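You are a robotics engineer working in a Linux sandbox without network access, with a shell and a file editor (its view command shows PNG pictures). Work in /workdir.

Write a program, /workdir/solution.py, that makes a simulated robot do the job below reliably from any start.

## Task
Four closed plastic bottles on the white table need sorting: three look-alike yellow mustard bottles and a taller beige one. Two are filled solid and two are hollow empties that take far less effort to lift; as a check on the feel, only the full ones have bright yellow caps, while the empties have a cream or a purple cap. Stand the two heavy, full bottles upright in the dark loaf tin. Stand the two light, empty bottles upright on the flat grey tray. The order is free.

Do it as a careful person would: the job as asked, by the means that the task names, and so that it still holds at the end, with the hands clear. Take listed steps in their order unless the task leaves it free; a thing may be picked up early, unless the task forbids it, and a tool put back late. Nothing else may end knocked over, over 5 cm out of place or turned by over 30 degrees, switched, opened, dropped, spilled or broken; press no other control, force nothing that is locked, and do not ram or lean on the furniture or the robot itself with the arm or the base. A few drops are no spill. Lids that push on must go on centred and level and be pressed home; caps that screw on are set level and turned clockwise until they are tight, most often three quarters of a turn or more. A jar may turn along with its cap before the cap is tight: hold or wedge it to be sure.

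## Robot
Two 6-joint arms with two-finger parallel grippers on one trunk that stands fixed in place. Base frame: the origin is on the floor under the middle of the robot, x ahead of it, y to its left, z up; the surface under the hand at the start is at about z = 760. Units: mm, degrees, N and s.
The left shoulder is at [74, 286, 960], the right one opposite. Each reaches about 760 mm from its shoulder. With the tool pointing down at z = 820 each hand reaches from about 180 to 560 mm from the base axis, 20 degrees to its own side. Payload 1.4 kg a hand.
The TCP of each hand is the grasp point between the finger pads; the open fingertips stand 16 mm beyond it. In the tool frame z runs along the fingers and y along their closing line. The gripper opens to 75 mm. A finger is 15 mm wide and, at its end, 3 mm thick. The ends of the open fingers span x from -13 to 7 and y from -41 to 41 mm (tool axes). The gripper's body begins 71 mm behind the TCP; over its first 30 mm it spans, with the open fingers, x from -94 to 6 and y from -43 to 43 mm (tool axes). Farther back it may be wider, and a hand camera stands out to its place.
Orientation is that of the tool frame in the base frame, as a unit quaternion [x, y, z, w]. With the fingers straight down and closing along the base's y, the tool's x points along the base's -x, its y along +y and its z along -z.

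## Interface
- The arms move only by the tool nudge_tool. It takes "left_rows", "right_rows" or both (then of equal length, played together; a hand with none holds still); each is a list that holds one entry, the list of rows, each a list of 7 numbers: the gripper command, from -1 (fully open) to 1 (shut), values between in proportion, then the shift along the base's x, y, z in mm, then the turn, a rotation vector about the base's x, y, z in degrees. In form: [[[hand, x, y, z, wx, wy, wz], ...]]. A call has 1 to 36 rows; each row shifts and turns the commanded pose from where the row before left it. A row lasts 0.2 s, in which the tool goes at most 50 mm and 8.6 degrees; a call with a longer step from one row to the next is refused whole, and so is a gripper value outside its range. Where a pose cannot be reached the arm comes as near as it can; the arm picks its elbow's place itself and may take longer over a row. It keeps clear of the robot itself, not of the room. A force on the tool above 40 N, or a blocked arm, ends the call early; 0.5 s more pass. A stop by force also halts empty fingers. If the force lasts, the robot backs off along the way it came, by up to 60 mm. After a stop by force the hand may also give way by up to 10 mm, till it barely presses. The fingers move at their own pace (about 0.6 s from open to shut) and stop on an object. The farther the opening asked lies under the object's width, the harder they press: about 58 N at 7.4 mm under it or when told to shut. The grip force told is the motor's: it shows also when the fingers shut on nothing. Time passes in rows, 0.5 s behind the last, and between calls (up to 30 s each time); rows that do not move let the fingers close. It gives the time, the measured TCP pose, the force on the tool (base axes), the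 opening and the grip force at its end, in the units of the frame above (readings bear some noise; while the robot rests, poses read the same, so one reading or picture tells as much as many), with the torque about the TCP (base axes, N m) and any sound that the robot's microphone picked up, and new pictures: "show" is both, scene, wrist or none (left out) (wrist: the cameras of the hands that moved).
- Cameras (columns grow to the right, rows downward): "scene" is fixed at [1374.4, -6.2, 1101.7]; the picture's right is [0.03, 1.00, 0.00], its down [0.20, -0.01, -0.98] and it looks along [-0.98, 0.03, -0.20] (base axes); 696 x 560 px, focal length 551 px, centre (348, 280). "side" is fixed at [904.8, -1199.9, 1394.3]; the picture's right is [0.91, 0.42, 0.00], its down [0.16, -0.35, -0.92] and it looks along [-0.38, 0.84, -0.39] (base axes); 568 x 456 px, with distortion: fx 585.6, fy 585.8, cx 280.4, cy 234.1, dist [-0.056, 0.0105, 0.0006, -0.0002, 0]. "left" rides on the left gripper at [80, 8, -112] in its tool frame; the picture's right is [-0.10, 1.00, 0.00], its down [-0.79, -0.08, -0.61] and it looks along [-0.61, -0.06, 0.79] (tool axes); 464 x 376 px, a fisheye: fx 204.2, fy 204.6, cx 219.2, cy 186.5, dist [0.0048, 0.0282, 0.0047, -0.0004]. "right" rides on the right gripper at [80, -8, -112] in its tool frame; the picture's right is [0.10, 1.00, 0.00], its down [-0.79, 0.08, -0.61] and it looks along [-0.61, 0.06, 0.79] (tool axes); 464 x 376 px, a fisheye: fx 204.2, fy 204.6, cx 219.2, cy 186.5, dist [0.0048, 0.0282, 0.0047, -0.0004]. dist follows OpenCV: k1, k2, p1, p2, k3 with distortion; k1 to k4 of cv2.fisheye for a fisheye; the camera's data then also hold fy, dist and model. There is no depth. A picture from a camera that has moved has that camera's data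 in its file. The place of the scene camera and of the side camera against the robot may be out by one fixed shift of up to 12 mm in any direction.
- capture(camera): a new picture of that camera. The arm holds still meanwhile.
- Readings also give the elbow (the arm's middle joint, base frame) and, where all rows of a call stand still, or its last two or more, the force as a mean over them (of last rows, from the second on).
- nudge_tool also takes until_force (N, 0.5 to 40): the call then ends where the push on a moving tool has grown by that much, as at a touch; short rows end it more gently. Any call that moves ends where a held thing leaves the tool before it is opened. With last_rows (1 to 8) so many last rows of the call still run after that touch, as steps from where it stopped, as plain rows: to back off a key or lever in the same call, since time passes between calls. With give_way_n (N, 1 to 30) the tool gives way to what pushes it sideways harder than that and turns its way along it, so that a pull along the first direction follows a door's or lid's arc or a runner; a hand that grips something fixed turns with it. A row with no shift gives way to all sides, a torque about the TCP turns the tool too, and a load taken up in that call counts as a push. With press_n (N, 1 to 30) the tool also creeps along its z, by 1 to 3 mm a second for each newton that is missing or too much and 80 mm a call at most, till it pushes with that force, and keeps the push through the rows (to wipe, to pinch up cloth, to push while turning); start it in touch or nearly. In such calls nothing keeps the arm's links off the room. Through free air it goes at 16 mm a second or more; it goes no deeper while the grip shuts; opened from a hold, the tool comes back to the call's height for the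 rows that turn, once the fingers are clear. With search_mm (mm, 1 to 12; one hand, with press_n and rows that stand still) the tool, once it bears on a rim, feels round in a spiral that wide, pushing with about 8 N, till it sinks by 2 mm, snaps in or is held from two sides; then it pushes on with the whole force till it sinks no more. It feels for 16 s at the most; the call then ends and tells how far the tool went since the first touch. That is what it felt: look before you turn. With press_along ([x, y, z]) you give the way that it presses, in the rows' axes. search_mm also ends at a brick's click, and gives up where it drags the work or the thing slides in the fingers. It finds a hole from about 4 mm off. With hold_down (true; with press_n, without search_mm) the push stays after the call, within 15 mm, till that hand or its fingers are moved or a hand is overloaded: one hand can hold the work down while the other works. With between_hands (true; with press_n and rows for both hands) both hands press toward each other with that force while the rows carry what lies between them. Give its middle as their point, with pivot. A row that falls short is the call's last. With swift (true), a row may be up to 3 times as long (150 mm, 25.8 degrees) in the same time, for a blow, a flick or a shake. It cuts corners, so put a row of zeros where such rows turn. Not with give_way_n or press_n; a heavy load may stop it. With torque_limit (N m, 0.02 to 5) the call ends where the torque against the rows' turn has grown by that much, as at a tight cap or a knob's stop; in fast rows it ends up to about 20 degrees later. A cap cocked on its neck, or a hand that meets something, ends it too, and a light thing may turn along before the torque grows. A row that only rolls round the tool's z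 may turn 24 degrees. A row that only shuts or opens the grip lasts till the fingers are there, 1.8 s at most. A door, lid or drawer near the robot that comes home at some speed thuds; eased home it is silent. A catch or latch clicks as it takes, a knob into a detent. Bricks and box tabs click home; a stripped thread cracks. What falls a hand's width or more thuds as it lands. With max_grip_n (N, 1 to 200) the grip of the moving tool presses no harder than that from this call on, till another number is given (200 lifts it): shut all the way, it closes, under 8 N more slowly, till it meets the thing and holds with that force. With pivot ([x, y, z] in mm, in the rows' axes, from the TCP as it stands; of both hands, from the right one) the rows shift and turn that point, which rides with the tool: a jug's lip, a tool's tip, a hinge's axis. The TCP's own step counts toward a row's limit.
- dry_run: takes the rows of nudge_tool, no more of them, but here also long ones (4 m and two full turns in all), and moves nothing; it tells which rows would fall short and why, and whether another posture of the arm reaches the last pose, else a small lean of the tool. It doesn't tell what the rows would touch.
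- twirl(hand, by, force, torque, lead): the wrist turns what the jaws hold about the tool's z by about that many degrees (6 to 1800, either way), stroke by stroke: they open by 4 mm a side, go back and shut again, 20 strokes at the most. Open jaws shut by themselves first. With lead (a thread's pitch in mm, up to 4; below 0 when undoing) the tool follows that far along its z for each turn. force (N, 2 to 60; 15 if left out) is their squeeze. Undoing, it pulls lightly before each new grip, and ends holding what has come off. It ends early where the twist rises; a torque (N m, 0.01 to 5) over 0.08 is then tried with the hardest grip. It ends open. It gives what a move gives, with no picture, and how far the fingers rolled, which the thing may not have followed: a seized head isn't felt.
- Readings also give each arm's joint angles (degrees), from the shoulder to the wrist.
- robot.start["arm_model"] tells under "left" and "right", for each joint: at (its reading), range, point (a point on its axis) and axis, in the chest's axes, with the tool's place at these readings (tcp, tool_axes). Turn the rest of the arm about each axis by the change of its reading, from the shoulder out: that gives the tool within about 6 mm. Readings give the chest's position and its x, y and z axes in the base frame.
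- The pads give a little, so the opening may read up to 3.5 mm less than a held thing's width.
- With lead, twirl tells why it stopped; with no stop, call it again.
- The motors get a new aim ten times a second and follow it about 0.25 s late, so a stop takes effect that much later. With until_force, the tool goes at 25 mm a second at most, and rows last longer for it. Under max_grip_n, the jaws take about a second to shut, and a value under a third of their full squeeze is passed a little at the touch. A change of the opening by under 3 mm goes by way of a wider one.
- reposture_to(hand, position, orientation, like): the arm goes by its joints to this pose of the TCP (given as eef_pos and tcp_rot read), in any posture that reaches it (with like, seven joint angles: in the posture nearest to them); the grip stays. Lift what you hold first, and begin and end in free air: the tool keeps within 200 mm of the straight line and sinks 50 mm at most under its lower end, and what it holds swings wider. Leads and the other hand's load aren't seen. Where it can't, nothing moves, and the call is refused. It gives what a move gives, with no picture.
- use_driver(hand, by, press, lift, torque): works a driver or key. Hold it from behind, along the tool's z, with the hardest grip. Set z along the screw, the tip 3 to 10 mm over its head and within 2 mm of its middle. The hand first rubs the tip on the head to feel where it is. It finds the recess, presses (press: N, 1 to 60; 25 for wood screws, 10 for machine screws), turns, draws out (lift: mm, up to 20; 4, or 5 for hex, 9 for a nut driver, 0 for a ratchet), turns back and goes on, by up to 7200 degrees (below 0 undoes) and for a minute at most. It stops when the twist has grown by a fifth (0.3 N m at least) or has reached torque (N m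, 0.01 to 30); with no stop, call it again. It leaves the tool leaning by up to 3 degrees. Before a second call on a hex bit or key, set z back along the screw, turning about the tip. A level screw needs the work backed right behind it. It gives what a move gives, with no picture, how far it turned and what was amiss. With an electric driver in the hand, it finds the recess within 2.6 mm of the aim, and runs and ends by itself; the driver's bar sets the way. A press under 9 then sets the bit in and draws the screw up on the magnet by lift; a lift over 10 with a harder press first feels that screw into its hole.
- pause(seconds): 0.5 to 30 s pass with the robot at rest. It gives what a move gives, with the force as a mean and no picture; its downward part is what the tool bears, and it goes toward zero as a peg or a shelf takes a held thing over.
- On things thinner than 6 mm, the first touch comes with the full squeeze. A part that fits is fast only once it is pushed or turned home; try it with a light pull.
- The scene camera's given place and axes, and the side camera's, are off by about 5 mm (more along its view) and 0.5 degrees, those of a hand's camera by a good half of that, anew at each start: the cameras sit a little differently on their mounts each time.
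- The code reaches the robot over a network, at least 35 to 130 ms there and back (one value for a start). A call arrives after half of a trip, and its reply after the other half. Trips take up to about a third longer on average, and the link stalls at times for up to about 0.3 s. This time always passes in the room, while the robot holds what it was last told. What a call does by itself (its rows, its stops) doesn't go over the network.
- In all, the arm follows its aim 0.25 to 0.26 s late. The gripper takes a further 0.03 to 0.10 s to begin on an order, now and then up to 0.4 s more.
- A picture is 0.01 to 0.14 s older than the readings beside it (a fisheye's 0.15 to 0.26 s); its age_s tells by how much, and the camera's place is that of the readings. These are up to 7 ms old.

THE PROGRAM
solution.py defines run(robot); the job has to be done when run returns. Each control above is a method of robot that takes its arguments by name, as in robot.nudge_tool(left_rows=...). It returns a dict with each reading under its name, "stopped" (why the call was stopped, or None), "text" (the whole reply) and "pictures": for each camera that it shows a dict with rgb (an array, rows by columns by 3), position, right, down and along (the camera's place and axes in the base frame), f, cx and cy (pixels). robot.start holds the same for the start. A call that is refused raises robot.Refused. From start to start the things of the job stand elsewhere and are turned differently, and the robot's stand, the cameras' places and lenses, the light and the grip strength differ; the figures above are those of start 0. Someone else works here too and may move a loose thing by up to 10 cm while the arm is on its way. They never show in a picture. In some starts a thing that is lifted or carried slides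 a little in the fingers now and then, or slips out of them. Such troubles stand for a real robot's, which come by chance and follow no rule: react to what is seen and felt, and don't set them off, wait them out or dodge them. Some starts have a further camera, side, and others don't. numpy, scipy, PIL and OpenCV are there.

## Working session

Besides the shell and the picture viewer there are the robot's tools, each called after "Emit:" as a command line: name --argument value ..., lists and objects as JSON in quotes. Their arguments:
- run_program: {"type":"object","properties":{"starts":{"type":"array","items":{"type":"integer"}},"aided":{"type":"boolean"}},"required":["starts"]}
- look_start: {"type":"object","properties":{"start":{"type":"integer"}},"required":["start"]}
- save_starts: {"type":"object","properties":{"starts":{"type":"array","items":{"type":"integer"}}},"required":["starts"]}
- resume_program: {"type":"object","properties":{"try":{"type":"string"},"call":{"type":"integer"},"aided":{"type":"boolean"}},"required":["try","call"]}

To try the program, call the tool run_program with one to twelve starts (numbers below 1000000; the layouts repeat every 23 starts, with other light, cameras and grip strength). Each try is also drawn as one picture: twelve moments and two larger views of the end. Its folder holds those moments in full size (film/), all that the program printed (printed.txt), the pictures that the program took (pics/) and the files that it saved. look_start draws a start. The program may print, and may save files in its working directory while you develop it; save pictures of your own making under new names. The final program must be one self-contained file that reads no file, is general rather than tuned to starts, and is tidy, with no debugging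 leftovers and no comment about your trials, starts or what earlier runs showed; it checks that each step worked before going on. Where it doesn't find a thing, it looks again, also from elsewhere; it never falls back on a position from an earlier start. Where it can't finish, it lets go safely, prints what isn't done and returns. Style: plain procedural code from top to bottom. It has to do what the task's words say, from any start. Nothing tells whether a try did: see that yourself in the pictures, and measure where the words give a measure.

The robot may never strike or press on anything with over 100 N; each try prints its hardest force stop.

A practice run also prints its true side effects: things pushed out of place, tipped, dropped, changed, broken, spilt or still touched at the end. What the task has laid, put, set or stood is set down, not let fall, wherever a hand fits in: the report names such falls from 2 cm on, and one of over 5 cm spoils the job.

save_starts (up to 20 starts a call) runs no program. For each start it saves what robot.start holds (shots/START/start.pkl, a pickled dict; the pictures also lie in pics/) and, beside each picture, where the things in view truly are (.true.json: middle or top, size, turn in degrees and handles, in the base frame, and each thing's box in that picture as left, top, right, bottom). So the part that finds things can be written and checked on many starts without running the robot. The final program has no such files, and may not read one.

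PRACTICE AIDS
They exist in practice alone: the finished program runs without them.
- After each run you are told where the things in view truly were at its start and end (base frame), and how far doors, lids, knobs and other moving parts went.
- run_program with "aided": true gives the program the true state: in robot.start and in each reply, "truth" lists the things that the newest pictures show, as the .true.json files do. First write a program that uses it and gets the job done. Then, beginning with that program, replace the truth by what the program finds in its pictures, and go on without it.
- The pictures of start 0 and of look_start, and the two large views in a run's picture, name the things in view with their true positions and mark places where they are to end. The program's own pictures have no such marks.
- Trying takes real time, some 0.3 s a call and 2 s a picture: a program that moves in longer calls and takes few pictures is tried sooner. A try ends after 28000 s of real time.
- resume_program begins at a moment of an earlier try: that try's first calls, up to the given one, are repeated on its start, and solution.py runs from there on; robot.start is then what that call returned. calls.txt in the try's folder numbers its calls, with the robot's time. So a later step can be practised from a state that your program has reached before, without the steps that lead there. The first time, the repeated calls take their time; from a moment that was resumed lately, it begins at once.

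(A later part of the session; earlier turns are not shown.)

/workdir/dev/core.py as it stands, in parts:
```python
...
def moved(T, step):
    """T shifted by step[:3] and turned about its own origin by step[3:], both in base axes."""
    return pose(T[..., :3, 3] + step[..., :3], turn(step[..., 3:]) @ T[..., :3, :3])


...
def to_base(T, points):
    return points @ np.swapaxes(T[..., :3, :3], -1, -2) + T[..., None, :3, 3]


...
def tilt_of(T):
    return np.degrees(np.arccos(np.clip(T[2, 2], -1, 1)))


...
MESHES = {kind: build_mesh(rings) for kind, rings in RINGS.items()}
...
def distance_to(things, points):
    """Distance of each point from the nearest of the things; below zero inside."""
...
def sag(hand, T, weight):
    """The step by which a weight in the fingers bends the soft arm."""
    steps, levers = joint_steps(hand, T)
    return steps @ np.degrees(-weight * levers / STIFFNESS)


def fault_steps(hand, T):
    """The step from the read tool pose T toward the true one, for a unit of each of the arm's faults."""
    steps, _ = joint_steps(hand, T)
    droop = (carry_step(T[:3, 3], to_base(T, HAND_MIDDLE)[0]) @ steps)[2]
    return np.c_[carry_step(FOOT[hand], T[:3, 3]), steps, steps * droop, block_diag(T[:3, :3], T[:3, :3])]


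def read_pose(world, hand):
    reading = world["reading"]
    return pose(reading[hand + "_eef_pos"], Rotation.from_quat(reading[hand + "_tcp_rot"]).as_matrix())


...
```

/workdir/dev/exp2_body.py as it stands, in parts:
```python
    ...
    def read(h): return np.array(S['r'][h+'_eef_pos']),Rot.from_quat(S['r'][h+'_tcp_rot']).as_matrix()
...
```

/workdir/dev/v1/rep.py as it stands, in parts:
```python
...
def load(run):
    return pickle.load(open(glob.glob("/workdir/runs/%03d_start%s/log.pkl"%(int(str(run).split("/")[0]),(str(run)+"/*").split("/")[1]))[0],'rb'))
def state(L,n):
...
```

View /workdir/runs/011_start22/film.png

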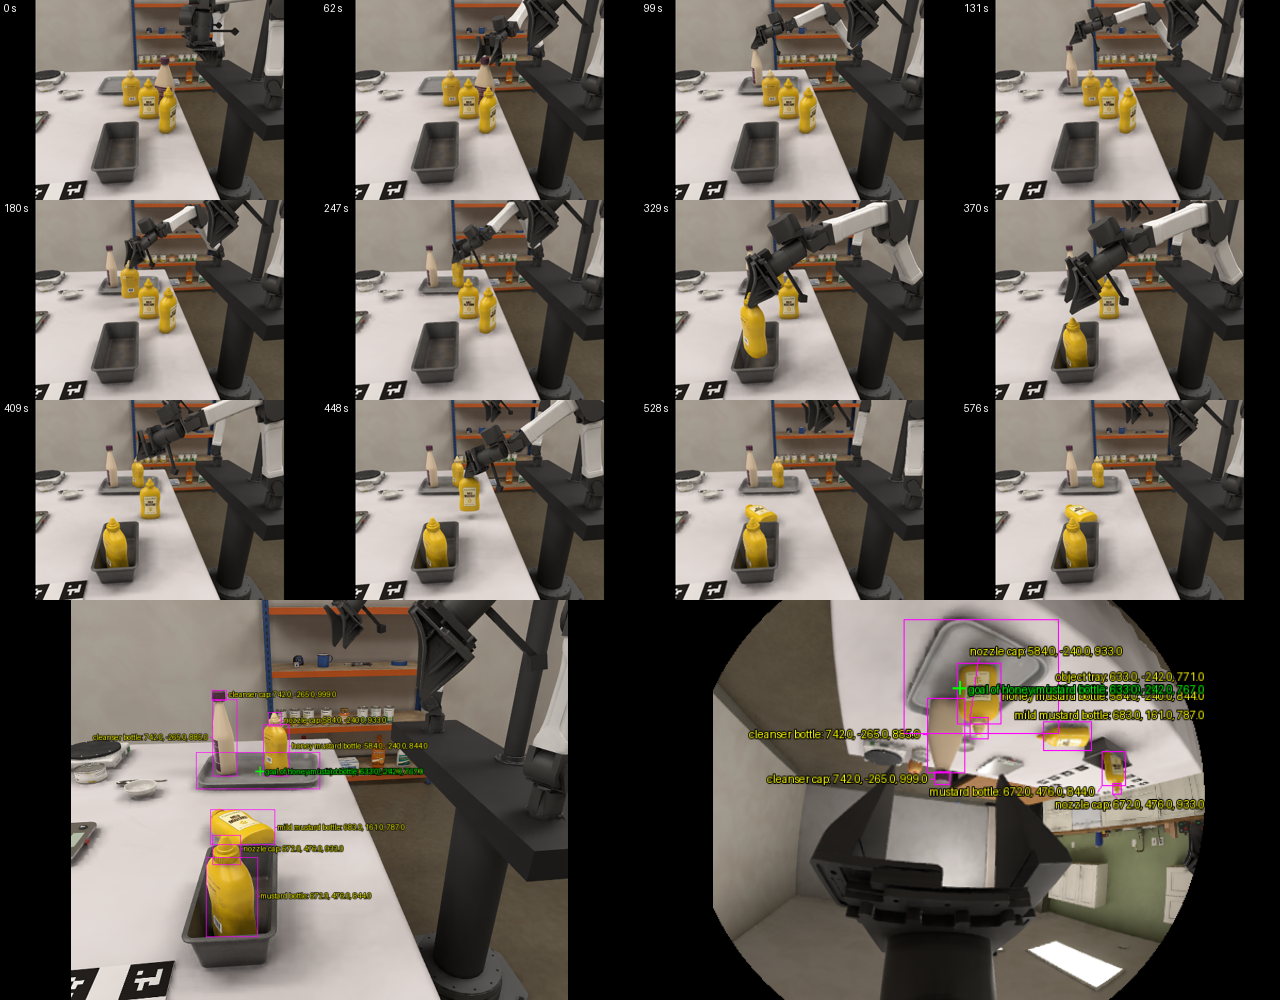

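```bash
cd /workdir/runs/011_start22 && grep -v "^         TRUTH" debug.txt | cut -c1-230 | awk '/choose_transfer/{c++} c>=3' | grep -v "news" | head -150
```

```text
> choose_transfer  [276s]
< choose_transfer [right must(631,13,0.0;3,0.0) [ -2.3  -1.4 164.8  31.2  -0.   63.9]]
> pick_up  right must(631,13,0.0;3,0.0) [ -2.3  -1.4 164.8  31.2  -0.   63.9] [285s]
> travel  right [629.2  11.8 989.8  33.7   0.   63.9] [285s]
      #99 t143 r g-1 n16 d[-97.8 279.1 -39.8  -7.5   7.5  33.5] p[628.8, 4.8, 997.8] F[-8.04, -4.22, -2.19] op 74.9  
< travel True
> heft  right [291s]
      #100 t145 r g-1 n7 d[ 0.  0. 18.  0.  0.  0.] p[630.2, 5.8, 1014.2] F[-6.78, -3.81, -2.72] op 74.9  
      #101 t147 r g-1 n7 d[  0.   0. -18.   0.   0.   0.] p[630.1, 5.8, 1003.0] F[1.11, 0.3, 2.02] op 74.9  
< heft 0.35
> home_in  right must(631,13,0.0;3,0.0) [ -2.3  -1.4 164.8  31.2  -0.   63.9] [65 30 0] [294s]
      #102 t149 r g-1 n5 d[  0.4   2.5 -25.2  -1.8   1.5   0.2] p[630.3, 7.8, 974.9] F[-3.44, -1.96, 0.22] op 74.9  
      #103 t150 r g-1 n3 d[ 0.2  0.5  2.9  0.2 -0.3 -0. ] p[630.3, 9.1, 976.7] F[-7.64, -4.3, -1.85] op 74.9  
   look #107  tray(643,-246,0.0;175,0.0)154/182 tin(672,424,0.0;88,0.0)256/274 tall(750,-267,4.0;101,0.0)161/183 must(631,14,0.0;3,0.0)229/260 mustF(484,260,0.0;52,0.0)193/245 mustF(553,151,0.0;176,0.0)199/223
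      #108 t154 r g-1 n6 d[ -0.5   0.4 -35.3   0.2  -0.1   1.2] p[631.1, 10.8, 947.3] F[2.06, 0.88, 2.46] op 74.9  
      #109 t155 r g-1 n3 d[-1.3 -1.3 -5.9 -0.1  0.7  0.4] p[628.8, 10.5, 940.0] F[0.54, 0.22, 1.19] op 74.9  
      #110 t156 r g-1 n3 d[ 1.  -1.   1.4 -0.   0.1 -0.2] p[629.0, 10.4, 939.7] F[-4.24, -1.84, 0.21] op 74.9  
      #111 t158 r g-1 n3 d[ 0.8 -0.9  1.7 -0.   0.1 -0.2] p[629.3, 9.9, 939.0] F[-7.4, -3.3, -0.78] op 74.9  
   TRIALS 9 {-1: 612, 7: 612} 
   look #115  tray(643,-247,0.0;175,0.0)146/176 tin(672,424,0.0;88,0.0)245/263 tall(751,-267,4.0;101,0.0)155/173 must(631,14,0.0;3,0.0)221/284 mustF(484,260,0.0;52,0.0)194/248 mustF(554,151,0.0;175,0.0)206/243
      #116 t166 r g-1 n5 d[  1.2  -2.8 -27.9   0.3  -0.6  -0.4] p[631.7, 7.2, 914.5] F[-0.27, -0.35, 2.07] op 74.9  
      #117 t167 r g-1 n3 d[-1.2 -0.1 -3.4 -0.1 -0.  -0.2] p[630.8, 6.5, 910.8] F[1.68, 0.52, 1.88] op 74.9  
   look #121  tray(643,-247,0.0;175,0.0)141/169 tin(672,424,0.0;88,0.0)244/263 tall(751,-267,4.0;102,0.0)147/170 must(632,14,0.0;3,0.0)216/289 mustF(484,260,0.0;52,0.0)206/249 mustF(553,151,0.0;175,0.0)212/252
< home_in True
      #122 t170 r g1 n5 d[0. 0. 0. 0. 0. 0.] p[631.2, 6.4, 910.4] F[-2.76, -1.28, 1.3] op 35.5  
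> lift  right [323s]
      #123 t172 r g1 n6 d[ 3.3  1.8  9.4  0.7 -1.4  0. ] p[632.1, 6.9, 911.7] F[-2.22, -0.89, 0.11] op 35.5  
      #124 t174 r g1 n5 d[-0.9 -0.6 28.8 -0.3  0.3  0.1] p[629.8, 6.1, 919.0] F[-0.73, -0.09, -3.72] op 35.5  
      #125 t176 r g1 n5 d[ 1.5  0.3 21.7  0.7 -1.4  0. ] p[632.0, 6.9, 941.6] F[-0.9, -0.45, -3.19] op 35.5  
< lift True
> heft  right [328s]
      #126 t178 r g1 n7 d[ 0.  0. 18.  0.  0.  0.] p[632.0, 6.7, 960.1] F[0.76, 0.5, -2.94] op 35.5  
      #127 t180 r g1 n7 d[  0.   0. -18.   0.   0.   0.] p[633.3, 7.7, 957.2] F[3.94, 2.13, 0.83] op 35.5  
< heft 1.05
   judge [1.1, 0.7, 0.0, 0.0] [0.6, 0.17, 0.19] [False, False, True, True]
> deliver  right [331s]
   TRIALS 9 {-1: 605, 7: 612} 
   look #131  tray(643,-246,0.0;175,0.0)140/163 tin(672,424,0.0;88,0.0)251/271 tall(751,-267,4.0;102,0.0)148/178 must(636,16,47.0;3,1.0)227/306 mustF(484,260,0.0;52,0.0)190/245 mustF(553,151,0.0;175,0.0)215/252
> plan_spot  right tray(643,-246,0.0;175,0.0) [341s]
< plan_spot [[ 51.3   0.8   4.  125.1   0.  180. ] 0.13]
> travel  right [ 589.1 -242.3  970.3  -28.    -0.2   63.6] [342s]
      #132 t195 r g1 n23 d[ -43.8 -254.6   -1.2   -2.     1.   -62.8] p[589.3, -243.7, 964.4] F[-1.36, -0.08, 0.7] op 35.5  
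< travel True
> home_in  right tray(643,-246,0.0;175,0.0) [ 51.3   0.8   4.  125.1   0.  180. ] [42 12] [358s]
      #133 t196 r g1 n3 d[ 0.3 -1.8 -5.5 -0.1  1.  -0.7] p[587.5, -245.8, 953.0] F[-6.6, -1.67, -1.76] op 35.5  
      #134 t197 r g1 n3 d[ 2.   0.3  6.1 -0.1 -0.8  0.2] p[588.0, -246.1, 953.4] F[-2.55, -0.46, -1.67] op 35.5  
      #135 t199 r g1 n3 d[ 1.5  0.6  5.7  0.1 -0.6  0.2] p[590.6, -245.6, 957.8] F[-3.82, -1.17, -2.45] op 35.5  
   TRIALS 10 {-1: 630, 3: 635, 7: 636} 
   look #139  tray(643,-246,0.0;176,0.0)233/274 tin(672,424,0.0;88,0.0)226/243 tall(751,-268,4.0;101,0.0)212/253 must(593,-243,46.9;-58,0.4)179/280 mustF(484,260,0.0;52,0.0)182/217 mustF(553,151,0.0;176,0.0)181/190
      #140 t208 r g1 n6 d[ -1.4   1.3 -31.   -0.4   0.1  -0.7] p[591.0, -245.8, 938.0] F[-1.06, 0.05, 1.36] op 35.5  
      #141 t209 r g1 n4 d[ -1.9   1.4 -11.2  -0.3   0.7  -0.2] p[589.9, -245.7, 927.8] F[-0.63, -0.48, 1.69] op 35.5  
   TRIALS 10 {-1: 625, 3: 627, 7: 626} 
   look #145  tray(643,-246,0.0;175,0.0)245/287 tin(672,424,0.0;88,0.0)226/243 tall(751,-265,4.0;101,0.0)222/272 must(594,-245,18.4;-59,0.7)169/271 mustF(484,260,0.0;52,0.0)177/214 mustF(553,151,0.0;176,0.0)175/185
      #146 t219 r g1 n3 d[-0.6  2.5 -2.4 -0.3  0.7 -1. ] p[586.3, -244.6, 919.8] F[-6.17, -2.44, -0.65] op 35.5  
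      #147 t220 r g1 n3 d[ 3.1  1.4  5.9  0.3 -0.7  0.3] p[589.8, -243.2, 925.2] F[-4.09, -2.1, -1.35] op 35.5  
   TRIALS 11 {-1: 624, 3: 631, 7: 636} RELOCATE
   look #151  tray(643,-246,0.0;176,0.0)248/287 tin(672,424,0.0;88,0.0)228/244 tall(751,-268,4.0;101,0.0)223/259 must(592,-244,14.4;-59,0.5)172/273 mustF(484,260,0.0;52,0.0)177/214 mustF(553,151,0.0;176,0.0)172/182
< home_in True
> set_down  right [444s]
      #152 t230 r g1 n5 d[ -0.    0.  -10.2  -0.    0.   -0. ] p[592.6, -242.0, 921.8] F[0.18, 0.05, 1.65] op 35.5  
      #153 t232 r g1 n6 d[-3.  -0.2 -6.4 -0.2  1.2  0.2] p[590.3, -243.4, 915.8] F[-2.4, -0.39, 0.15] op 35.5  
      #154 t234 r g1 n5 d[ 0.   0.  -3.5  0.   0.   0. ] p[591.2, -242.5, 914.5] F[-0.49, 0.1, 1.79] op 35.5  
   TRIALS 10 {-1: 629, 3: 636, 7: 634} 
   look #158  tray(643,-246,0.0;176,0.0)254/291 tin(672,424,0.0;88,0.0)227/244 tall(751,-269,4.0;101,0.0)222/255 must(592,-243,2.7;-59,0.6)162/271 mustF(484,260,0.0;52,0.0)178/213 mustF(553,151,0.0;176,0.0)167/178
< set_down True
> let_go  right [485s]
      #159 t247 r g-1 n5 d[0. 0. 0. 0. 0. 0.] p[591.5, -242.2, 914.4] F[-1.31, -0.76, 1.03] op 74.8  
      #160 t250 r g-1 n10 d[ 0.6  0.  70.2  0.  -0.   0. ] p[591.2, -241.8, 967.1] F[-0.55, -0.51, -3.12] op 74.8  
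      #161 t251 r g-1 n4 d[ 0.9 -0.4 17.5  0.5 -1.3 -0.2] p[592.5, -242.4, 985.6] F[2.32, 0.7, -1.47] op 74.8  
   look #165  tray(643,-246,0.0;176,0.0)215/258 tin(672,424,0.0;88,0.0)225/242 tall(751,-269,4.0;101,0.0)247/284 must(592,-243,4.0;-59,0.0)186/246 mustF(484,260,0.0;52,0.0)176/215 mustF(553,151,0.0;176,0.0)168/180
> choose_transfer  [503s]
< choose_transfer [left mustF(484,260,0.0;52,0.0) [  0.4   2.5 165.2 -98.6   0.   62. ]]
> travel  right [ 370. -380. 1130.   15.    0.   40.] [532s]
      #166 t267 r g-1 n13 d[-224.3 -133.1  139.     7.8   21.6   44.8] p[367.7, -373.8, 1134.1] F[-2.79, 2.75, -5.02] op 74.8  
< travel True
> pick_up  left mustF(484,260,0.0;52,0.0) [  0.4   2.5 165.2 -98.6   0.   62. ] [545s]
> travel  left [481.9 262.1 990.2 -47.1   0.   62. ] [545s]
      #167 t272 l g-1 n11 d[ 106.  -121.9 -150.9   -8.4  -18.3  -34.2] p[477.4, 261.3, 989.3] F[-0.53, 0.72, 1.6] op 75.2  
< travel True
> heft  left [552s]
      #168 t274 l g-1 n7 d[ 0.  0. 18.  0.  0.  0.] p[476.9, 260.9, 997.4] F[-1.59, -1.0, -2.87] op 75.2  
      #169 t276 l g-1 n7 d[  0.   0. -18.   0.   0.   0.] p[477.6, 260.9, 989.9] F[-0.35, 0.69, 2.23] op 75.2  
< heft 0.32
> home_in  left mustF(484,260,0.0;52,0.0) [  0.4   2.5 165.2 -98.6   0.   62. ] [65 30 0] [553s]
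      #170 t277 l g-1 n3 d[-0.5 -1.5 -4.8 -0.6  0.  -0.2] p[477.1, 259.7, 984.6] F[0.51, 0.49, 2.32] op 75.2  
   look #174  tray(643,-246,0.0;176,0.0)209/291 tin(672,425,0.0;88,0.0)196/241 tall(750,-266,4.0;101,0.0)219/257 must(593,-241,4.0;-59,0.0)196/223 mustF(484,260,0.0;52,0.0)233/274 mustF(553,152,0.0;176,0.0)205/221
      #175 t282 l g-1 n6 d[  1.5   1.  -33.   -0.    0.2  -0.2] p[479.5, 260.7, 951.6] F[-0.14, -0.4, 2.06] op 75.2  
   look #179  tray(643,-246,0.0;176,0.0)201/275 tin(672,425,0.0;88,0.0)196/241 tall(750,-265,4.0;101,0.0)209/252 must(593,-241,4.0;-59,0.0)204/226 mustF(484,260,0.0;52,0.0)256/297 mustF(553,152,0.0;176,0.0)183/204
      #180 t287 l g-1 n6 d[ -0.8   1.4 -30.2   0.2  -0.3   0.1] p[478.5, 260.9, 921.7] F[-0.3, 0.49, 2.0] op 75.2  
   look #184  tray(643,-247,0.0;176,0.0)207/269 tin(672,425,0.0;88,0.0)192/237 tall(750,-265,4.0;101,0.0)202/241 must(593,-240,4.0;-59,0.0)199/224 mustF(484,260,0.0;52,0.0)260/308 mustF(553,152,0.0;177,0.0)159/173
< home_in True
      #185 t291 l g1 n5 d[0. 0. 0. 0. 0. 0.] p[478.7, 260.8, 921.2] F[-0.22, -0.3, 1.44] op 35.9  
> lift  left [585s]
      #186 t293 l g1 n6 d[14.3 -2.2 25.6 -0.4 -5.9 -1.4] p[479.2, 261.2, 922.1] F[-0.91, -0.39, -3.2] op 35.9  
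      #187 t295 l g1 n5 d[-1.5 -0.7 29.8 -0.1  0.3  0.3] p[477.6, 261.0, 941.9] F[0.48, -0.56, -7.51] op 35.9  
      #188 t296 l g1 n3 d[ 0.8 -0.3  9.8  0.1 -0.7 -0.1] p[478.3, 260.6, 950.0] F[0.13, -0.36, -7.97] op 35.9  
< lift True
> heft  left [589s]
      #189 t298 l g1 n7 d[ 0.  0. 18.  0.  0.  0.] p[480.5, 260.6, 969.0] F[-0.29, -0.38, -7.51] op 35.9  
      #190 t300 l g1 n7 d[  0.   0. -18.   0.   0.   0.] p[480.0, 260.8, 962.4] F[1.44, 0.48, -2.25] op 35.9  
< heft 4.88
   judge [1.1, 0.7, 4.6, 0.0] [0.65, 0.21, 0.21] [False, False, True, True]
> deliver  left [592s]
   look #194  tray(643,-247,0.0;176,0.0)200/277 tin(672,424,0.0;88,0.0)194/237 tall(750,-265,4.0;101,0.0)185/225 must(593,-241,4.0;-59,0.0)203/227 mustF(484,259,40.7;52,0.2)250/313 mustF(553,151,0.0;177,0.0)163/172
> plan_spot  left tin(672,424,0.0;88,0.0) [604s]
< plan_spot [[  53.    -0.     4.    31.9    0.  -180. ] 0.35]
> travel  left [ 672.6  476.7 1020.7   21.6    0.3   62.3] [607s]
      #195 t316 l g1 n27 d[191.1 221.5  82.4  -4.9  -3.9  69.6] p[669.1, 477.2, 1023.1] F[-11.28, -2.62, -7.95] op 35.9  
< travel True
> home_in  left tin(672,424,0.0;88,0.0) [  53.    -0.     4.    31.9    0.  -180. ] [92 80 40 12] [641s]
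      #196 t317 l g1 n3 d[ 1.  -1.4 -4.6  0.   0.9  0.3] p[670.2, 475.4, 1017.8] F[-9.92, -1.98, -7.25] op 35.9  
   TRIALS 6 {-1: 482, 0: 485} 
   look #200  tray(643,-247,0.0;175,0.0)79/138 tin(672,425,0.0;88,0.0)153/177 tall(751,-265,4.0;100,0.0)101/136 must(593,-241,4.0;-59,0.0)85/91 mustF(676,477,95.1;123,0.8)339/396 mustF(553,152,0.0;177,0.0)174/184
      #201 t326 l g1 n4 d[  0.4  -0.6 -11.2   1.    0.7  -2.6] p[671.1, 473.1, 1012.0] F[-2.13, -0.73, -3.28] op 35.9  
      #202 t327 l g1 n3 d[-0.9  1.7 -5.3  0.3  0.1 -0.5] p[670.1, 473.3, 1004.0] F[3.92, 0.76, -1.39] op 35.9  
      #203 t328 l g1 n3 d[-0.5  1.3  3.1  0.2 -0.6 -0.2] p[670.7, 474.0, 1002.6] F[2.15, -0.09, -3.08] op 35.9  
      #204 t329 l g1 n3 d[-1.1  0.6  4.2 -0.  -0.2  0.3] p[670.4, 475.5, 1002.0] F[0.97, 0.0, -4.22] op 35.9  
   TRIALS 6 {-1: 470, 0: 471} 
   look #208  tray(643,-249,0.0;175,0.0)99/158 tin(672,425,0.0;88,0.0)159/182 tall(750,-265,4.0;100,0.0)116/152 must(593,-241,4.0;-60,0.0)75/84 mustF(675,477,79.5;120,0.2)324/394 mustF(553,152,0.0;177,0.0)150/162
      #209 t336 l g1 n6 d[  1.3   0.9 -35.8   0.1   0.2  -0. ] p[668.8, 475.6, 975.7] F[0.65, 0.2, -1.55] op 35.9  
      #210 t338 l g1 n3 d[ 1.3  0.3 -9.5 -0.2  0.5  0.1] p[669.3, 476.2, 969.6] F[0.13, -0.04, -1.11] op 35.9  
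      #211 t339 l g1 n3 d[ 0.4 -0.4 -3.4 -0.2  0.4  0.1] p[669.5, 476.5, 963.6] F[-2.53, -1.12, -3.17] op 35.9  
      #212 t340 l g1 n3 d[-0.1 -0.8  3.   0.  -0.1  0. ] p[669.6, 476.3, 963.7] F[-4.12, -1.44, -4.77] op 35.9  
   TRIALS 6 {-1: 459, 0: 457} 
   look #216  tray(643,-248,0.0;175,0.0)89/147 tin(672,425,0.0;88,0.0)198/223 tall(750,-265,4.0;100,0.0)139/167 must(593,-241,4.0;-60,0.0)63/72 mustF(675,476,40.1;121,0.5)285/351 mustF(553,152,0.0;177,0.0)121/130
      #217 t347 l g1 n5 d[  1.3   1.8 -24.5   0.4   0.5  -1.1] p[670.0, 476.4, 943.6] F[-0.86, -0.45, -1.57] op 35.9  
      #218 t348 l g1 n3 d[-0.2  1.4 -4.1  0.2  0.1 -0.6] p[670.2, 477.3, 941.1] F[0.8, -0.1, -1.79] op 35.9  
   TRIALS 6 {-1: 474, 0: 476} 
   look #222  tray(642,-248,0.0;175,0.0)95/154 tin(672,425,0.0;88,0.0)199/239 tall(750,-265,4.0;100,0.0)157/184 must(593,-240,4.0;-61,0.0)77/87 mustF(675,477,17.4;121,0.1)280/328 mustF(553,152,0.0;178,0.0)108/114
< home_in True
> set_down  left [734s]
      #223 t355 l g1 n6 d[  0.8   0.3 -13.5  -0.    0.   -0. ] p[670.5, 478.1, 926.7] F[0.33, -0.11, -1.64] op 35.9  
      #224 t357 l g1 n6 d[-19.7  -5.8 -51.7  -2.5   8.3  -0. ] p[670.0, 477.7, 924.2] F[2.16, 0.13, 3.43] op 35.9  
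      #225 t359 l g1 n5 d[ 0.  0. -3.  0.  0.  0.] p[670.4, 477.8, 924.0] F[5.1, 0.88, 4.0] op 35.9  
   TRIALS 6 {-1: 459, 0: 462} 
   look #229  tray(642,-247,0.0;175,0.0)95/154 tin(672,425,0.0;88,0.0)185/224 tall(750,-265,4.0;100,0.0)167/193 must(593,-240,4.0;-61,0.0)84/92 mustF(675,478,2.4;122,0.5)255/306 mustF(553,152,0.0;178,0.0)102/104
< set_down True
> let_go  left [755s]
      #230 t365 l g-1 n5 d[0. 0. 0. 0. 0. 0.] p[669.1, 477.5, 920.8] F[1.56, 0.34, 1.94] op 74.9  
      #231 t368 l g-1 n10 d[-0.4 -0.5 70.1  0.  -0.   0. ] p[667.1, 476.3, 964.9] F[-0.14, -0.31, -2.93] op 74.9  
      #232 t369 l g-1 n5 d[ 1.6  0.7 26.   0.6 -2.2  0. ] p[668.3, 476.6, 992.3] F[3.85, 0.79, -1.37] op 74.9  
   TRIALS 6 {-1: 466, 0: 466} 
   look #236  tray(642,-249,0.0;175,0.0)101/157 tin(672,425,0.0;88,0.0)206/238 tall(750,-264,4.0;100,0.0)120/149 must(593,-240,4.0;-62,0.0)67/73 mustF(676,478,4.0;122,0.0)251/280 mustF(553,152,0.0;178,0.0)138/145
> choose_transfer  [769s]
< choose_transfer [left mustF(553,152,0.0;178,0.0) [  2.   -1.6 164.9 141.1   0.   63.3]]
> pick_up  left mustF(553,152,0.0;178,0.0) [  2.   -1.6 164.9 141.1   0.   63.3] [773s]
> travel  left [551.3 153.5 989.9 -41.2   0.   63.3] [773s]
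      #237 t382 l g-1 n18 d[-120.1 -320.6   -6.5    0.7   -1.4  -58.6] p[548.1, 158.8, 1006.1] F[-0.15, 0.15, 2.43] op 74.9  
< travel True
> heft  left [778s]
```

```bash
cd /workdir/runs/011_start22 && cut -c1-330 debug.txt | awk '/#237 /{c++} c>=1' | grep -v "news" | head -90; cat /workdir/runs/011_start22/calls.txt | sed -n '250,300p' | cut -c1-200
```

```text
      #237 t382 l g-1 n18 d[-120.1 -320.6   -6.5    0.7   -1.4  -58.6] p[548.1, 158.8, 1006.1] F[-0.15, 0.15, 2.43] op 74.9  
< travel True
> heft  left [778s]
      #238 t384 l g-1 n7 d[ 0.  0. 18.  0.  0.  0.] p[547.8, 158.6, 1013.1] F[-2.05, 0.35, -2.32] op 74.9  
      #239 t386 l g-1 n7 d[  0.   0. -18.   0.   0.   0.] p[547.7, 159.2, 1005.1] F[-1.01, 0.34, 1.99] op 74.9  
< heft 0.16
> home_in  left mustF(553,152,0.0;178,0.0) [  2.   -1.6 164.9 141.1   0.   63.3] [65 30 0] [780s]
      #240 t388 l g-1 n4 d[  0.5  -3.2 -19.3   0.6   1.6  -0.6] p[548.7, 156.3, 984.9] F[-0.24, 0.71, 2.1] op 74.9  
   look #244  tray(643,-248,0.0;176,0.0)248/325 tin(672,424,0.0;88,0.0)173/219 tall(750,-264,4.0;100,0.0)243/281 must(593,-240,4.0;-60,0.0)198/216 mustF(676,477,4.0;123,0.0)150/167 mustF(553,150,0.0;176,0.0)274/291
         TRUTH clean([742,-265,885],100,0) honey([584,-240,844],-60,0) loaf([667,423,795],-92,0) mild([547,151,840],176,0) musta([672,476,844],-61,0) objec([633,-242,771],176,0)
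      #245 t391 l g-1 n6 d[ -1.4  -3.7 -34.    0.5  -0.2  -1.3] p[548.5, 152.2, 950.6] F[-0.68, 0.72, 2.5] op 74.9  
   look #249  tray(643,-248,0.0;176,0.0)225/297 tin(672,424,0.0;88,0.0)169/215 tall(750,-264,4.0;101,0.0)223/269 must(593,-240,4.0;-61,0.0)188/209 mustF(676,477,4.0;123,0.0)144/159 mustF(553,151,0.0;177,0.0)279/315
         TRUTH clean([742,-265,885],100,0) honey([584,-240,844],-60,0) loaf([667,423,795],-92,0) mild([547,151,840],176,0) musta([672,476,844],-61,0) objec([633,-242,771],176,0)
      #250 t395 l g-1 n6 d[ -1.3   0.5 -30.3   0.1  -0.1   0.1] p[546.9, 152.2, 921.0] F[0.27, 0.24, 2.2] op 74.9  
   look #254  tray(643,-248,0.0;176,0.0)219/284 tin(672,424,0.0;88,0.0)162/206 tall(750,-264,4.0;101,0.0)208/254 must(593,-240,4.0;-61,0.0)180/205 mustF(676,477,4.0;123,0.0)142/157 mustF(553,151,0.0;177,0.0)279/328
         TRUTH clean([742,-265,885],100,0) honey([584,-240,844],-60,0) loaf([667,423,795],-92,0) mild([547,151,840],176,0) musta([672,476,844],-61,0) objec([633,-242,771],176,0)
< home_in True
      #255 t399 l g1 n5 d[0. 0. 0. 0. 0. 0.] p[546.7, 152.4, 920.4] F[-1.82, 0.52, 1.73] op 35.7  
> lift  left [799s]
      #256 t400 l g1 n6 d[17.9 -5.4 37.1 -1.6 -7.3 -0.9] p[547.3, 151.8, 921.9] F[-3.58, 0.7, -3.7] op 35.9  
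      #257 t403 l g1 n5 d[-1.7  0.7 29.2  0.2  0.1  0.3] p[558.0, 150.5, 964.9] F[0.02, 0.12, -4.05] op 0.0 STOP stopped in row 5 (left hand): the held thing left the tool; the commanded pose is now the measured one 
< lift False
> let_go  left [803s]
      #258 t405 l g-1 n5 d[0. 0. 0. 0. 0. 0.] p[558.3, 150.3, 965.4] F[0.24, 0.09, -0.06] op 74.4  
      #259 t408 l g-1 n10 d[-0.1 -0.1 70.2 -0.  -0.   0. ] p[558.6, 150.0, 1027.4] F[-0.37, 0.27, -3.11] op 74.4  
      #260 t409 l g-1 n3 d[-0.4  0.2  8.2 -0.1 -0.5  0.1] p[558.2, 150.5, 1035.2] F[1.0, 0.06, -2.71] op 74.4  
   TRIALS 6 {-1: 691, 5: 696} 
   look #264  tray(643,-248,0.0;175,0.0)256/322 tin(672,424,0.0;88,0.0)173/218 tall(750,-264,4.0;100,0.0)246/285 must(593,-240,4.0;-59,0.0)210/229 mustF(676,477,4.0;123,0.0)160/180 mustF(548,150,0.0;178,0.0)238/247
         TRUTH clean([742,-265,885],100,0) honey([584,-240,844],-60,0) loaf([667,423,795],-92,0) mild([541,151,840],178,0) musta([672,476,844],-61,0) objec([633,-242,771],176,0)
> choose_transfer  [818s]
< choose_transfer [left mustF(548,150,0.0;178,0.0) [  2.1  -1.7 164.7 141.    0.   64.4]]
> pick_up  left mustF(548,150,0.0;178,0.0) [  2.1  -1.7 164.7 141.    0.   64.4] [822s]
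> travel  left [545.9 152.2 989.7 -40.9  -0.   64.4] [822s]
      #265 t419 l g-1 n5 d[-16.1   2.1 -49.6  -0.3   2.6   1.9] p[541.7, 151.7, 991.8] F[4.31, -0.29, 1.12] op 74.4  
< travel True
> heft  left [829s]
      #266 t421 l g-1 n7 d[ 0.  0. 18.  0.  0.  0.] p[541.4, 152.7, 1004.3] F[0.32, 0.01, -2.7] op 74.4  
      #267 t423 l g-1 n7 d[  0.   0. -18.   0.   0.   0.] p[541.7, 152.8, 998.6] F[0.9, 0.16, 1.99] op 74.4  
< heft 0.36
> home_in  left mustF(548,150,0.0;178,0.0) [  2.1  -1.7 164.7 141.    0.   64.4] [65 30 0] [830s]
      #268 t425 l g-1 n4 d[  0.4  -0.2 -13.   -0.1   1.4   0.1] p[542.6, 152.6, 987.2] F[0.61, -0.3, 2.77] op 74.4  
   TRIALS 6 {-1: 641, 0: 640} 
   look #272  tray(643,-247,0.0;176,0.0)201/327 tin(672,424,0.0;88,0.0)172/218 tall(751,-264,4.0;101,0.0)243/281 must(593,-240,4.0;-59,0.0)212/236 mustF(676,477,4.0;123,0.0)147/166 mustF(548,152,0.0;178,0.0)277/300
         TRUTH clean([742,-265,885],100,0) honey([584,-240,844],-60,0) loaf([667,423,795],-92,0) mild([541,151,840],178,0) musta([672,476,844],-61,0) objec([633,-242,771],176,0)
      #273 t432 l g-1 n6 d[ -0.7   1.7 -36.9   0.2   0.4   0.2] p[541.7, 153.0, 950.1] F[1.5, -0.26, 1.9] op 74.4  
   look #277  tray(643,-247,0.0;176,0.0)215/292 tin(672,424,0.0;88,0.0)166/210 tall(751,-264,4.0;101,0.0)223/272 must(593,-240,4.0;-60,0.0)199/228 mustF(676,477,4.0;123,0.0)147/163 mustF(548,152,0.0;178,0.0)277/323
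         TRUTH clean([742,-265,885],100,0) honey([584,-240,844],-60,0) loaf([667,423,795],-92,0) mild([541,151,840],178,0) musta([672,476,844],-61,0) objec([633,-242,771],176,0)
      #278 t436 l g-1 n6 d[  0.3   1.7 -30.1   0.1  -0.2   0.4] p[541.7, 153.8, 921.3] F[-0.12, 0.39, 2.59] op 74.4  
   look #282  tray(643,-247,0.0;176,0.0)206/280 tin(672,424,0.0;88,0.0)166/209 tall(751,-265,4.0;101,0.0)210/256 must(593,-240,4.0;-60,0.0)201/226 mustF(676,478,4.0;122,0.0)149/160 mustF(548,152,0.0;179,0.0)276/323
         TRUTH clean([742,-265,885],100,0) honey([584,-240,844],-60,0) loaf([667,423,795],-92,0) mild([541,151,840],178,0) musta([672,476,844],-61,0) objec([633,-242,771],176,0)
< home_in True
      #283 t439 l g1 n5 d[0. 0. 0. 0. 0. 0.] p[541.7, 154.3, 919.9] F[-1.45, 0.13, 1.33] op 35.9  
> lift  left [857s]
      #284 t441 l g1 n6 d[18.3 -5.2 37.9 -1.6 -7.5 -0.8] p[543.0, 153.7, 921.8] F[-3.41, 0.69, -2.53] op 35.9  
      #285 t443 l g1 n5 d[-2.4  0.7 28.7  0.2  0.3  0.1] p[542.3, 154.6, 937.6] F[-0.28, 0.11, -8.02] op 35.9  
      #286 t444 l g1 n4 d[-1.2 -0.1 13.2 -0.4 -1.2 -0.1] p[542.1, 154.6, 948.9] F[1.28, -0.4, -7.25] op 35.9  
< lift True
> heft  left [862s]
      #287 t446 l g1 n7 d[ 0.  0. 18.  0.  0.  0.] p[543.8, 155.3, 966.4] F[1.4, -0.72, -7.42] op 35.9  
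      #288 t448 l g1 n7 d[  0.   0. -18.   0.   0.   0.] p[543.6, 154.8, 962.8] F[1.47, -0.26, -2.02] op 35.9  
< heft 4.72
   judge [1.1, 0.7, 4.6, 4.4] [0.65, 0.18, 0.21] [False, False, True, True]
> deliver  left [865s]
   look #292  tray(643,-248,0.0;176,0.0)209/283 tin(672,424,0.0;88,0.0)167/211 tall(751,-264,4.0;101,0.0)222/260 must(593,-240,4.0;-60,0.0)197/228 mustF(676,477,4.0;123,0.0)145/162 mustF(551,155,42.7;179,1.1)252/314
         TRUTH clean([742,-265,885],100,0) honey([584,-240,844],-60,0) loaf([667,423,795],-92,0) mild([544,153,882],178,2) musta([672,476,844],-61,0) objec([633,-242,771],176,0)
> plan_spot  left tin(672,424,0.0;88,0.0) [871s]
< plan_spot [[-48.    4.6   4.  171.6   0.  180. ] 0.33]
> travel  left [ 664.1  374.4 1020.4   40.5   -0.7   65. ] [872s]
      #293 t459 l g1 n30 d[111.4 226.7  58.9  -9.9   1.6  81.7] p[632.3, 308.9, 1068.3] FNone op 0.0 STOP stopped in row 24 (left hand): the held thing left the tool; the commanded pose is now the measured one 
< travel False
> let_go  left [884s]
      #294 t462 l g-1 n5 d[0. 0. 0. 0. 0. 0.] p[632.4, 309.4, 1067.9] F[-0.25, 0.0, 0.06] op 75.0  
      #295 t465 l g-1 n9 d[-0.3 -0.  69.9  0.   0.  -0. ] p[628.5, 308.8, 1145.5] F[-7.41, 1.38, -4.12] op 75.0  
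      #296 t466 l g-1 n3 d[ 3.6  0.6 -7.7  0.1  1.   0.1] p[632.3, 308.6, 1138.6] F[-2.18, 0.32, 0.0] op 75.0  
   TRIALS 11 {-1: 364, 5: 423} RELOCATE
   look #300 UNSURE tray(643,-247,0.0;175,0.0)210/275 tin(672,425,0.0;88,0.0)174/223 tall(751,-265,4.0;101,0.0)181/215 must(593,-240,4.0;-59,0.0)161/172 mustF(676,478,4.0;122,0.0)149/194 mustF(545,-790,0.0;-172,0.0)6/66
         TRUTH clean([742,-265,885],100,0) honey([584,-240,844],-60,0) loaf([667,424,795],-92,0) mild([683,161,787],-144,90) musta([672,476,844],-61,0) objec([633,-242,771],176,0)
> travel  left [ 370.  380. 1130.  -15.    0.   40.] [907s]
      #301 t480 l g-1 n14 d[-266.    70.5  -12.4    4.    31.   -42.9] p[366.7, 379.7, 1120.7] F[-2.36, -2.52, -3.82] op 75.0  
< travel True
   TRIALS 6 {-1: 553, 5: 552} 
   look #305 UNSURE tray(643,-248,0.0;176,0.0)254/339 tin(672,425,0.0;88,0.0)243/280 tall(750,-264,4.0;101,0.0)225/264 must(593,-239,4.0;-59,0.0)207/220 mustF(676,478,4.0;122,0.0)192/238 mustF(545,-790,0.0;-172,0.0)7/97
         TRUTH clean([742,-265,885],100,0) honey([584,-240,844],-60,0) mild([683,161,787],-144,90) musta([672,476,844],-61,0) objec([633,-242,771],176,0)
> survey  [923s]
      #306 t487 l g-1 n9 d[   8.  -188.4    4.     0.     2.7    4.9] p[373.7, 193.1, 1125.9] F[-3.18, 1.77, -4.39] op 75.0  
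      #308 t490 l g-1 n9 d[ -7.  185.7  -0.2   0.2  -2.7  -4.2] p[368.6, 378.3, 1125.2] F[-2.73, -2.21, -4.73] op 75.0  
   mount [ 0.3  0.  -0.2]
      #310 t492 r g-1 n9 d[ 10.4 180.7 -16.   -3.6   3.6  -4.1] p[376.8, -195.2, 1118.0] F[-3.07, -1.65, -4.4] op 74.8  
      #312 t495 r g-1 n8 d[  -7.  -179.7    3.     3.    -2.6    4.6] p[369.9, -373.7, 1121.2] F[-2.72, 2.09, -4.48] op 74.8  
   mount [ 0.6 -0.  -1.1]
250 394.9 s nudge_tool
251 395.0 s capture
252 395.1 s capture
253 395.3 s capture
254 395.5 s capture
255 398.6 s nudge_tool
256 400.5 s nudge_tool
257 402.9 s nudge_tool
258 405.0 s nudge_tool
259 407.6 s nudge_tool
260 408.9 s nudge_tool
261 409.0 s capture
262 409.2 s capture
263 409.4 s capture
264 409.5 s capture
265 419.3 s nudge_tool
266 421.3 s nudge_tool
267 423.3 s nudge_tool
268 424.7 s nudge_tool
269 424.9 s capture
270 425.1 s capture
271 425.3 s capture
272 425.5 s capture
273 431.7 s nudge_tool
274 432.0 s capture
275 432.1 s capture
276 432.3 s capture
277 432.6 s capture
278 435.5 s nudge_tool
279 435.7 s capture
280 435.9 s capture
281 436.0 s capture
282 436.2 s capture
283 439.4 s nudge_tool
284 441.2 s nudge_tool
285 442.9 s nudge_tool
286 444.3 s nudge_tool
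287 446.3 s nudge_tool
288 448.4 s nudge_tool
289 448.5 s capture
290 448.7 s capture
291 448.9 s capture
292 449.0 s capture
293 459.3 s nudge_tool
294 462.2 s nudge_tool
295 464.6 s nudge_tool
296 465.9 s nudge_tool
297 466.0 s capture
298 466.1 s capture
299 466.3 s capture
300 466.4 s capture
```

```bash
cd /workdir/dev && cat > t25.py <<'EOF'
exec(open('rep.py').read().split("if __name__")[0])
L=load('11/22');w,views,things=state(L,292)
name,k,r=L[1][292];rows=np.array(k['left_rows'][0]);print(r['text'])
T=read_pose(w,'left');b=things[5]
for v in views: keep=v
tool=[v for v in views if v['name']=='left'][0]['pose']@inv(w['left']['mount']);hold=inv(tool)@b['pose']
aim=moved(T,-sag('left',T,5.0))
for i,row in enumerate(rows):
    aim=moved(aim,row[1:]);T=aim
    for _ in range(4): T=moved(aim,sag('left',T,5.0))
    tr=moved(T,fault_steps('left',T)@w['left']['faults']);B=tr@hold
    print(i+1,T[:3,3],'bottle',B[:3,3]-[0,0,760],'tilt %.1f'%tilt_of(B),'gap %.0f'%distance_to(things[:5],to_base(B,MESHES['mustard']['points'].reshape(-1,3))).min(),row[1:])
EOF
python3 t25.py; ls /workdir/runs/011_start22/film
```

```text
time: 459.3
left_eef_pos: [632.3, 308.9, 1068.3]
left_tcp_rot: [-0.191, 0.791, 0.104, 0.572]
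left_contact_force: [4.5, -0.4, 0.7]
left_torque: [-0.02, 0.03, 0.03]
left_opening: 0.0
left_finger_force: 44.1
left_joint angles: [6.0, 22.7, 0.0, 83.9, 4.9, 118.1, 13.8]
left_elbow: [182.9, 288.5, 1203.3]
right_eef_pos: [368.3, -374.5, 1135.7]
right_tcp_rot: [-0.098, 0.938, 0.074, 0.323]
right_contact_force: [0.0, -0.1, 0.0]
right_torque: [0.02, 0.02, -0.02]
right_opening: 74.8
right_finger_force: 0.1
right_joint angles: [-22.7, -1.9, 0.0, 74.1, 76.8, 65.5, -27.7]
right_elbow: [69.6, -302.4, 1225.1]
left joints allow a turn about the tool's z of: [130.0, -100.0]
chest position: [0.1, 0.1, 960.2]
chest axes: [[1.0, 0.0, 0.0001], [0.0, 1.0, 0.0], [-0.0001, 0.0, 1.0]]
heard: thud
stopped in row 24 (left hand): the held thing left the tool; the commanded pose is now the measured one
1 [547.2 159.7 966.1] bottle [555.3 159.5  46.2] tilt 1.0 gap 122 [ 3.9  5.1  4.3 -0.4 -0.   3.1]
2 [550.8 164.6 969.3] bottle [558.9 164.6  49.6] tilt 1.0 gap 115 [ 3.9  5.1  4.2 -0.4 -0.   3.1]
3 [554.4 169.6 972.6] bottle [562.4 169.7  52.9] tilt 1.0 gap 108 [ 3.8  5.1  4.2 -0.4 -0.   3.1]
4 [558.  174.5 975.9] bottle [566.  174.8  56.2] tilt 1.0 gap 102 [ 3.8  5.1  4.1 -0.4  0.   3.1]
5 [561.6 179.4 979.1] bottle [569.5 180.   59.5] tilt 0.9 gap 95 [ 3.7  5.1  4.  -0.4  0.   3.1]
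6 [565.2 184.3 982.4] bottle [573.1 185.1  62.8] tilt 0.9 gap 88 [ 3.7  5.1  3.9 -0.4  0.   3.1]
7 [568.8 189.2 985.7] bottle [576.6 190.2  66.1] tilt 0.9 gap 81 [ 3.6  5.1  3.8 -0.4  0.   3.1]
8 [572.4 194.2 989. ] bottle [580.1 195.3  69.4] tilt 0.9 gap 75 [ 3.6  5.1  3.7 -0.4  0.1  3.1]
9 [576.  199.1 992.2] bottle [583.6 200.4  72.7] tilt 0.8 gap 68 [ 3.5  5.1  3.6 -0.4  0.1  3.1]
10 [579.6 204.  995.5] bottle [587.1 205.5  76. ] tilt 0.8 gap 62 [ 3.5  5.1  3.5 -0.5  0.1  3.1]
11 [583.2 208.9 998.8] bottle [590.6 210.6  79.3] tilt 0.8 gap 57 [ 3.4  5.1  3.4 -0.4  0.1  3.1]
12 [ 586.8  213.8 1002. ] bottle [594.1 215.7  82.5] tilt 0.8 gap 52 [ 3.4  5.1  3.3 -0.4  0.1  3.1]
13 [ 590.4  218.8 1005.3] bottle [597.6 220.8  85.8] tilt 0.7 gap 47 [ 3.3  5.2  3.2 -0.4  0.1  3.1]
14 [ 594.   223.7 1008.6] bottle [601.1 225.9  89.1] tilt 0.7 gap 43 [ 3.3  5.2  3.1 -0.4  0.1  3.1]
15 [ 597.7  228.6 1011.8] bottle [604.6 230.9  92.4] tilt 0.7 gap 41 [ 3.2  5.2  3.  -0.4  0.2  3.1]
16 [ 600.7  239.4 1014.8] bottle [607.6 241.8  95.3] tilt 0.6 gap 34 [ 2.8 11.2  2.7 -0.3  0.1  2.9]
17 [ 603.8  250.2 1017.7] bottle [610.6 252.6  98.2] tilt 0.6 gap 30 [ 2.7 11.2  2.7 -0.3  0.1  2.9]
18 [ 606.8  261.  1020.6] bottle [613.6 263.5 101.2] tilt 0.5 gap 32 [ 2.7 11.2  2.7 -0.3  0.1  2.9]
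19 [ 609.9  271.8 1023.5] bottle [616.6 274.4 104.1] tilt 0.5 gap 34 [ 2.6 11.2  2.6 -0.3  0.1  2.9]
20 [ 612.9  282.6 1026.5] bottle [619.6 285.2 107. ] tilt 0.4 gap 37 [ 2.6 11.2  2.6 -0.3  0.1  2.9]
21 [ 616.   293.4 1029.4] bottle [622.6 296.1 109.9] tilt 0.4 gap 40 [ 2.6 11.2  2.6 -0.3  0.1  2.9]
22 [ 619.1  304.2 1032.3] bottle [625.6 306.9 112.8] tilt 0.3 gap 43 [ 2.5 11.2  2.6 -0.3  0.1  2.9]
23 [ 625.9  315.8 1029.6] bottle [632.4 318.5 110.1] tilt 0.3 gap 40 [ 6.6 11.9 -2.6 -0.2  0.   2.4]
24 [ 632.7  327.4 1027. ] bottle [639.3 330.1 107.3] tilt 0.2 gap 37 [ 6.6 11.9 -2.6 -0.2  0.   2.4]
25 [ 639.5  339.  1024.3] bottle [646.1 341.7 104.5] tilt 0.2 gap 34 [ 6.6 11.9 -2.5 -0.2  0.   2.4]
26 [ 646.3  350.6 1021.7] bottle [652.9 353.4 101.8] tilt 0.2 gap 32 [ 6.5 11.9 -2.5 -0.2  0.   2.4]
27 [ 653.1  362.2 1019. ] bottle [659.8 365.   99. ] tilt 0.2 gap 26 [ 6.5 11.9 -2.5 -0.2 -0.   2.4]
28 [ 659.9  373.9 1016.3] bottle [666.6 376.6  96.2] tilt 0.2 gap 14 [ 6.4 11.9 -2.5 -0.2 -0.   2.4]
29 [ 659.9  373.9 1016.3] bottle [666.6 376.6  96.2] tilt 0.2 gap 14 [0. 0. 0. 0. 0. 0.]
30 [ 659.9  373.9 1016.3] bottle [666.6 376.6  96.2] tilt 0.2 gap 14 [0. 0. 0. 0. 0. 0.]
00_0s.png
01_62s.png
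02_99s.png
03_131s.png
04_180s.png
05_247s.png
06_329s.png
07_370s.png
08_409s.png
09_448s.png
10_528s.png
11_576s.png
```

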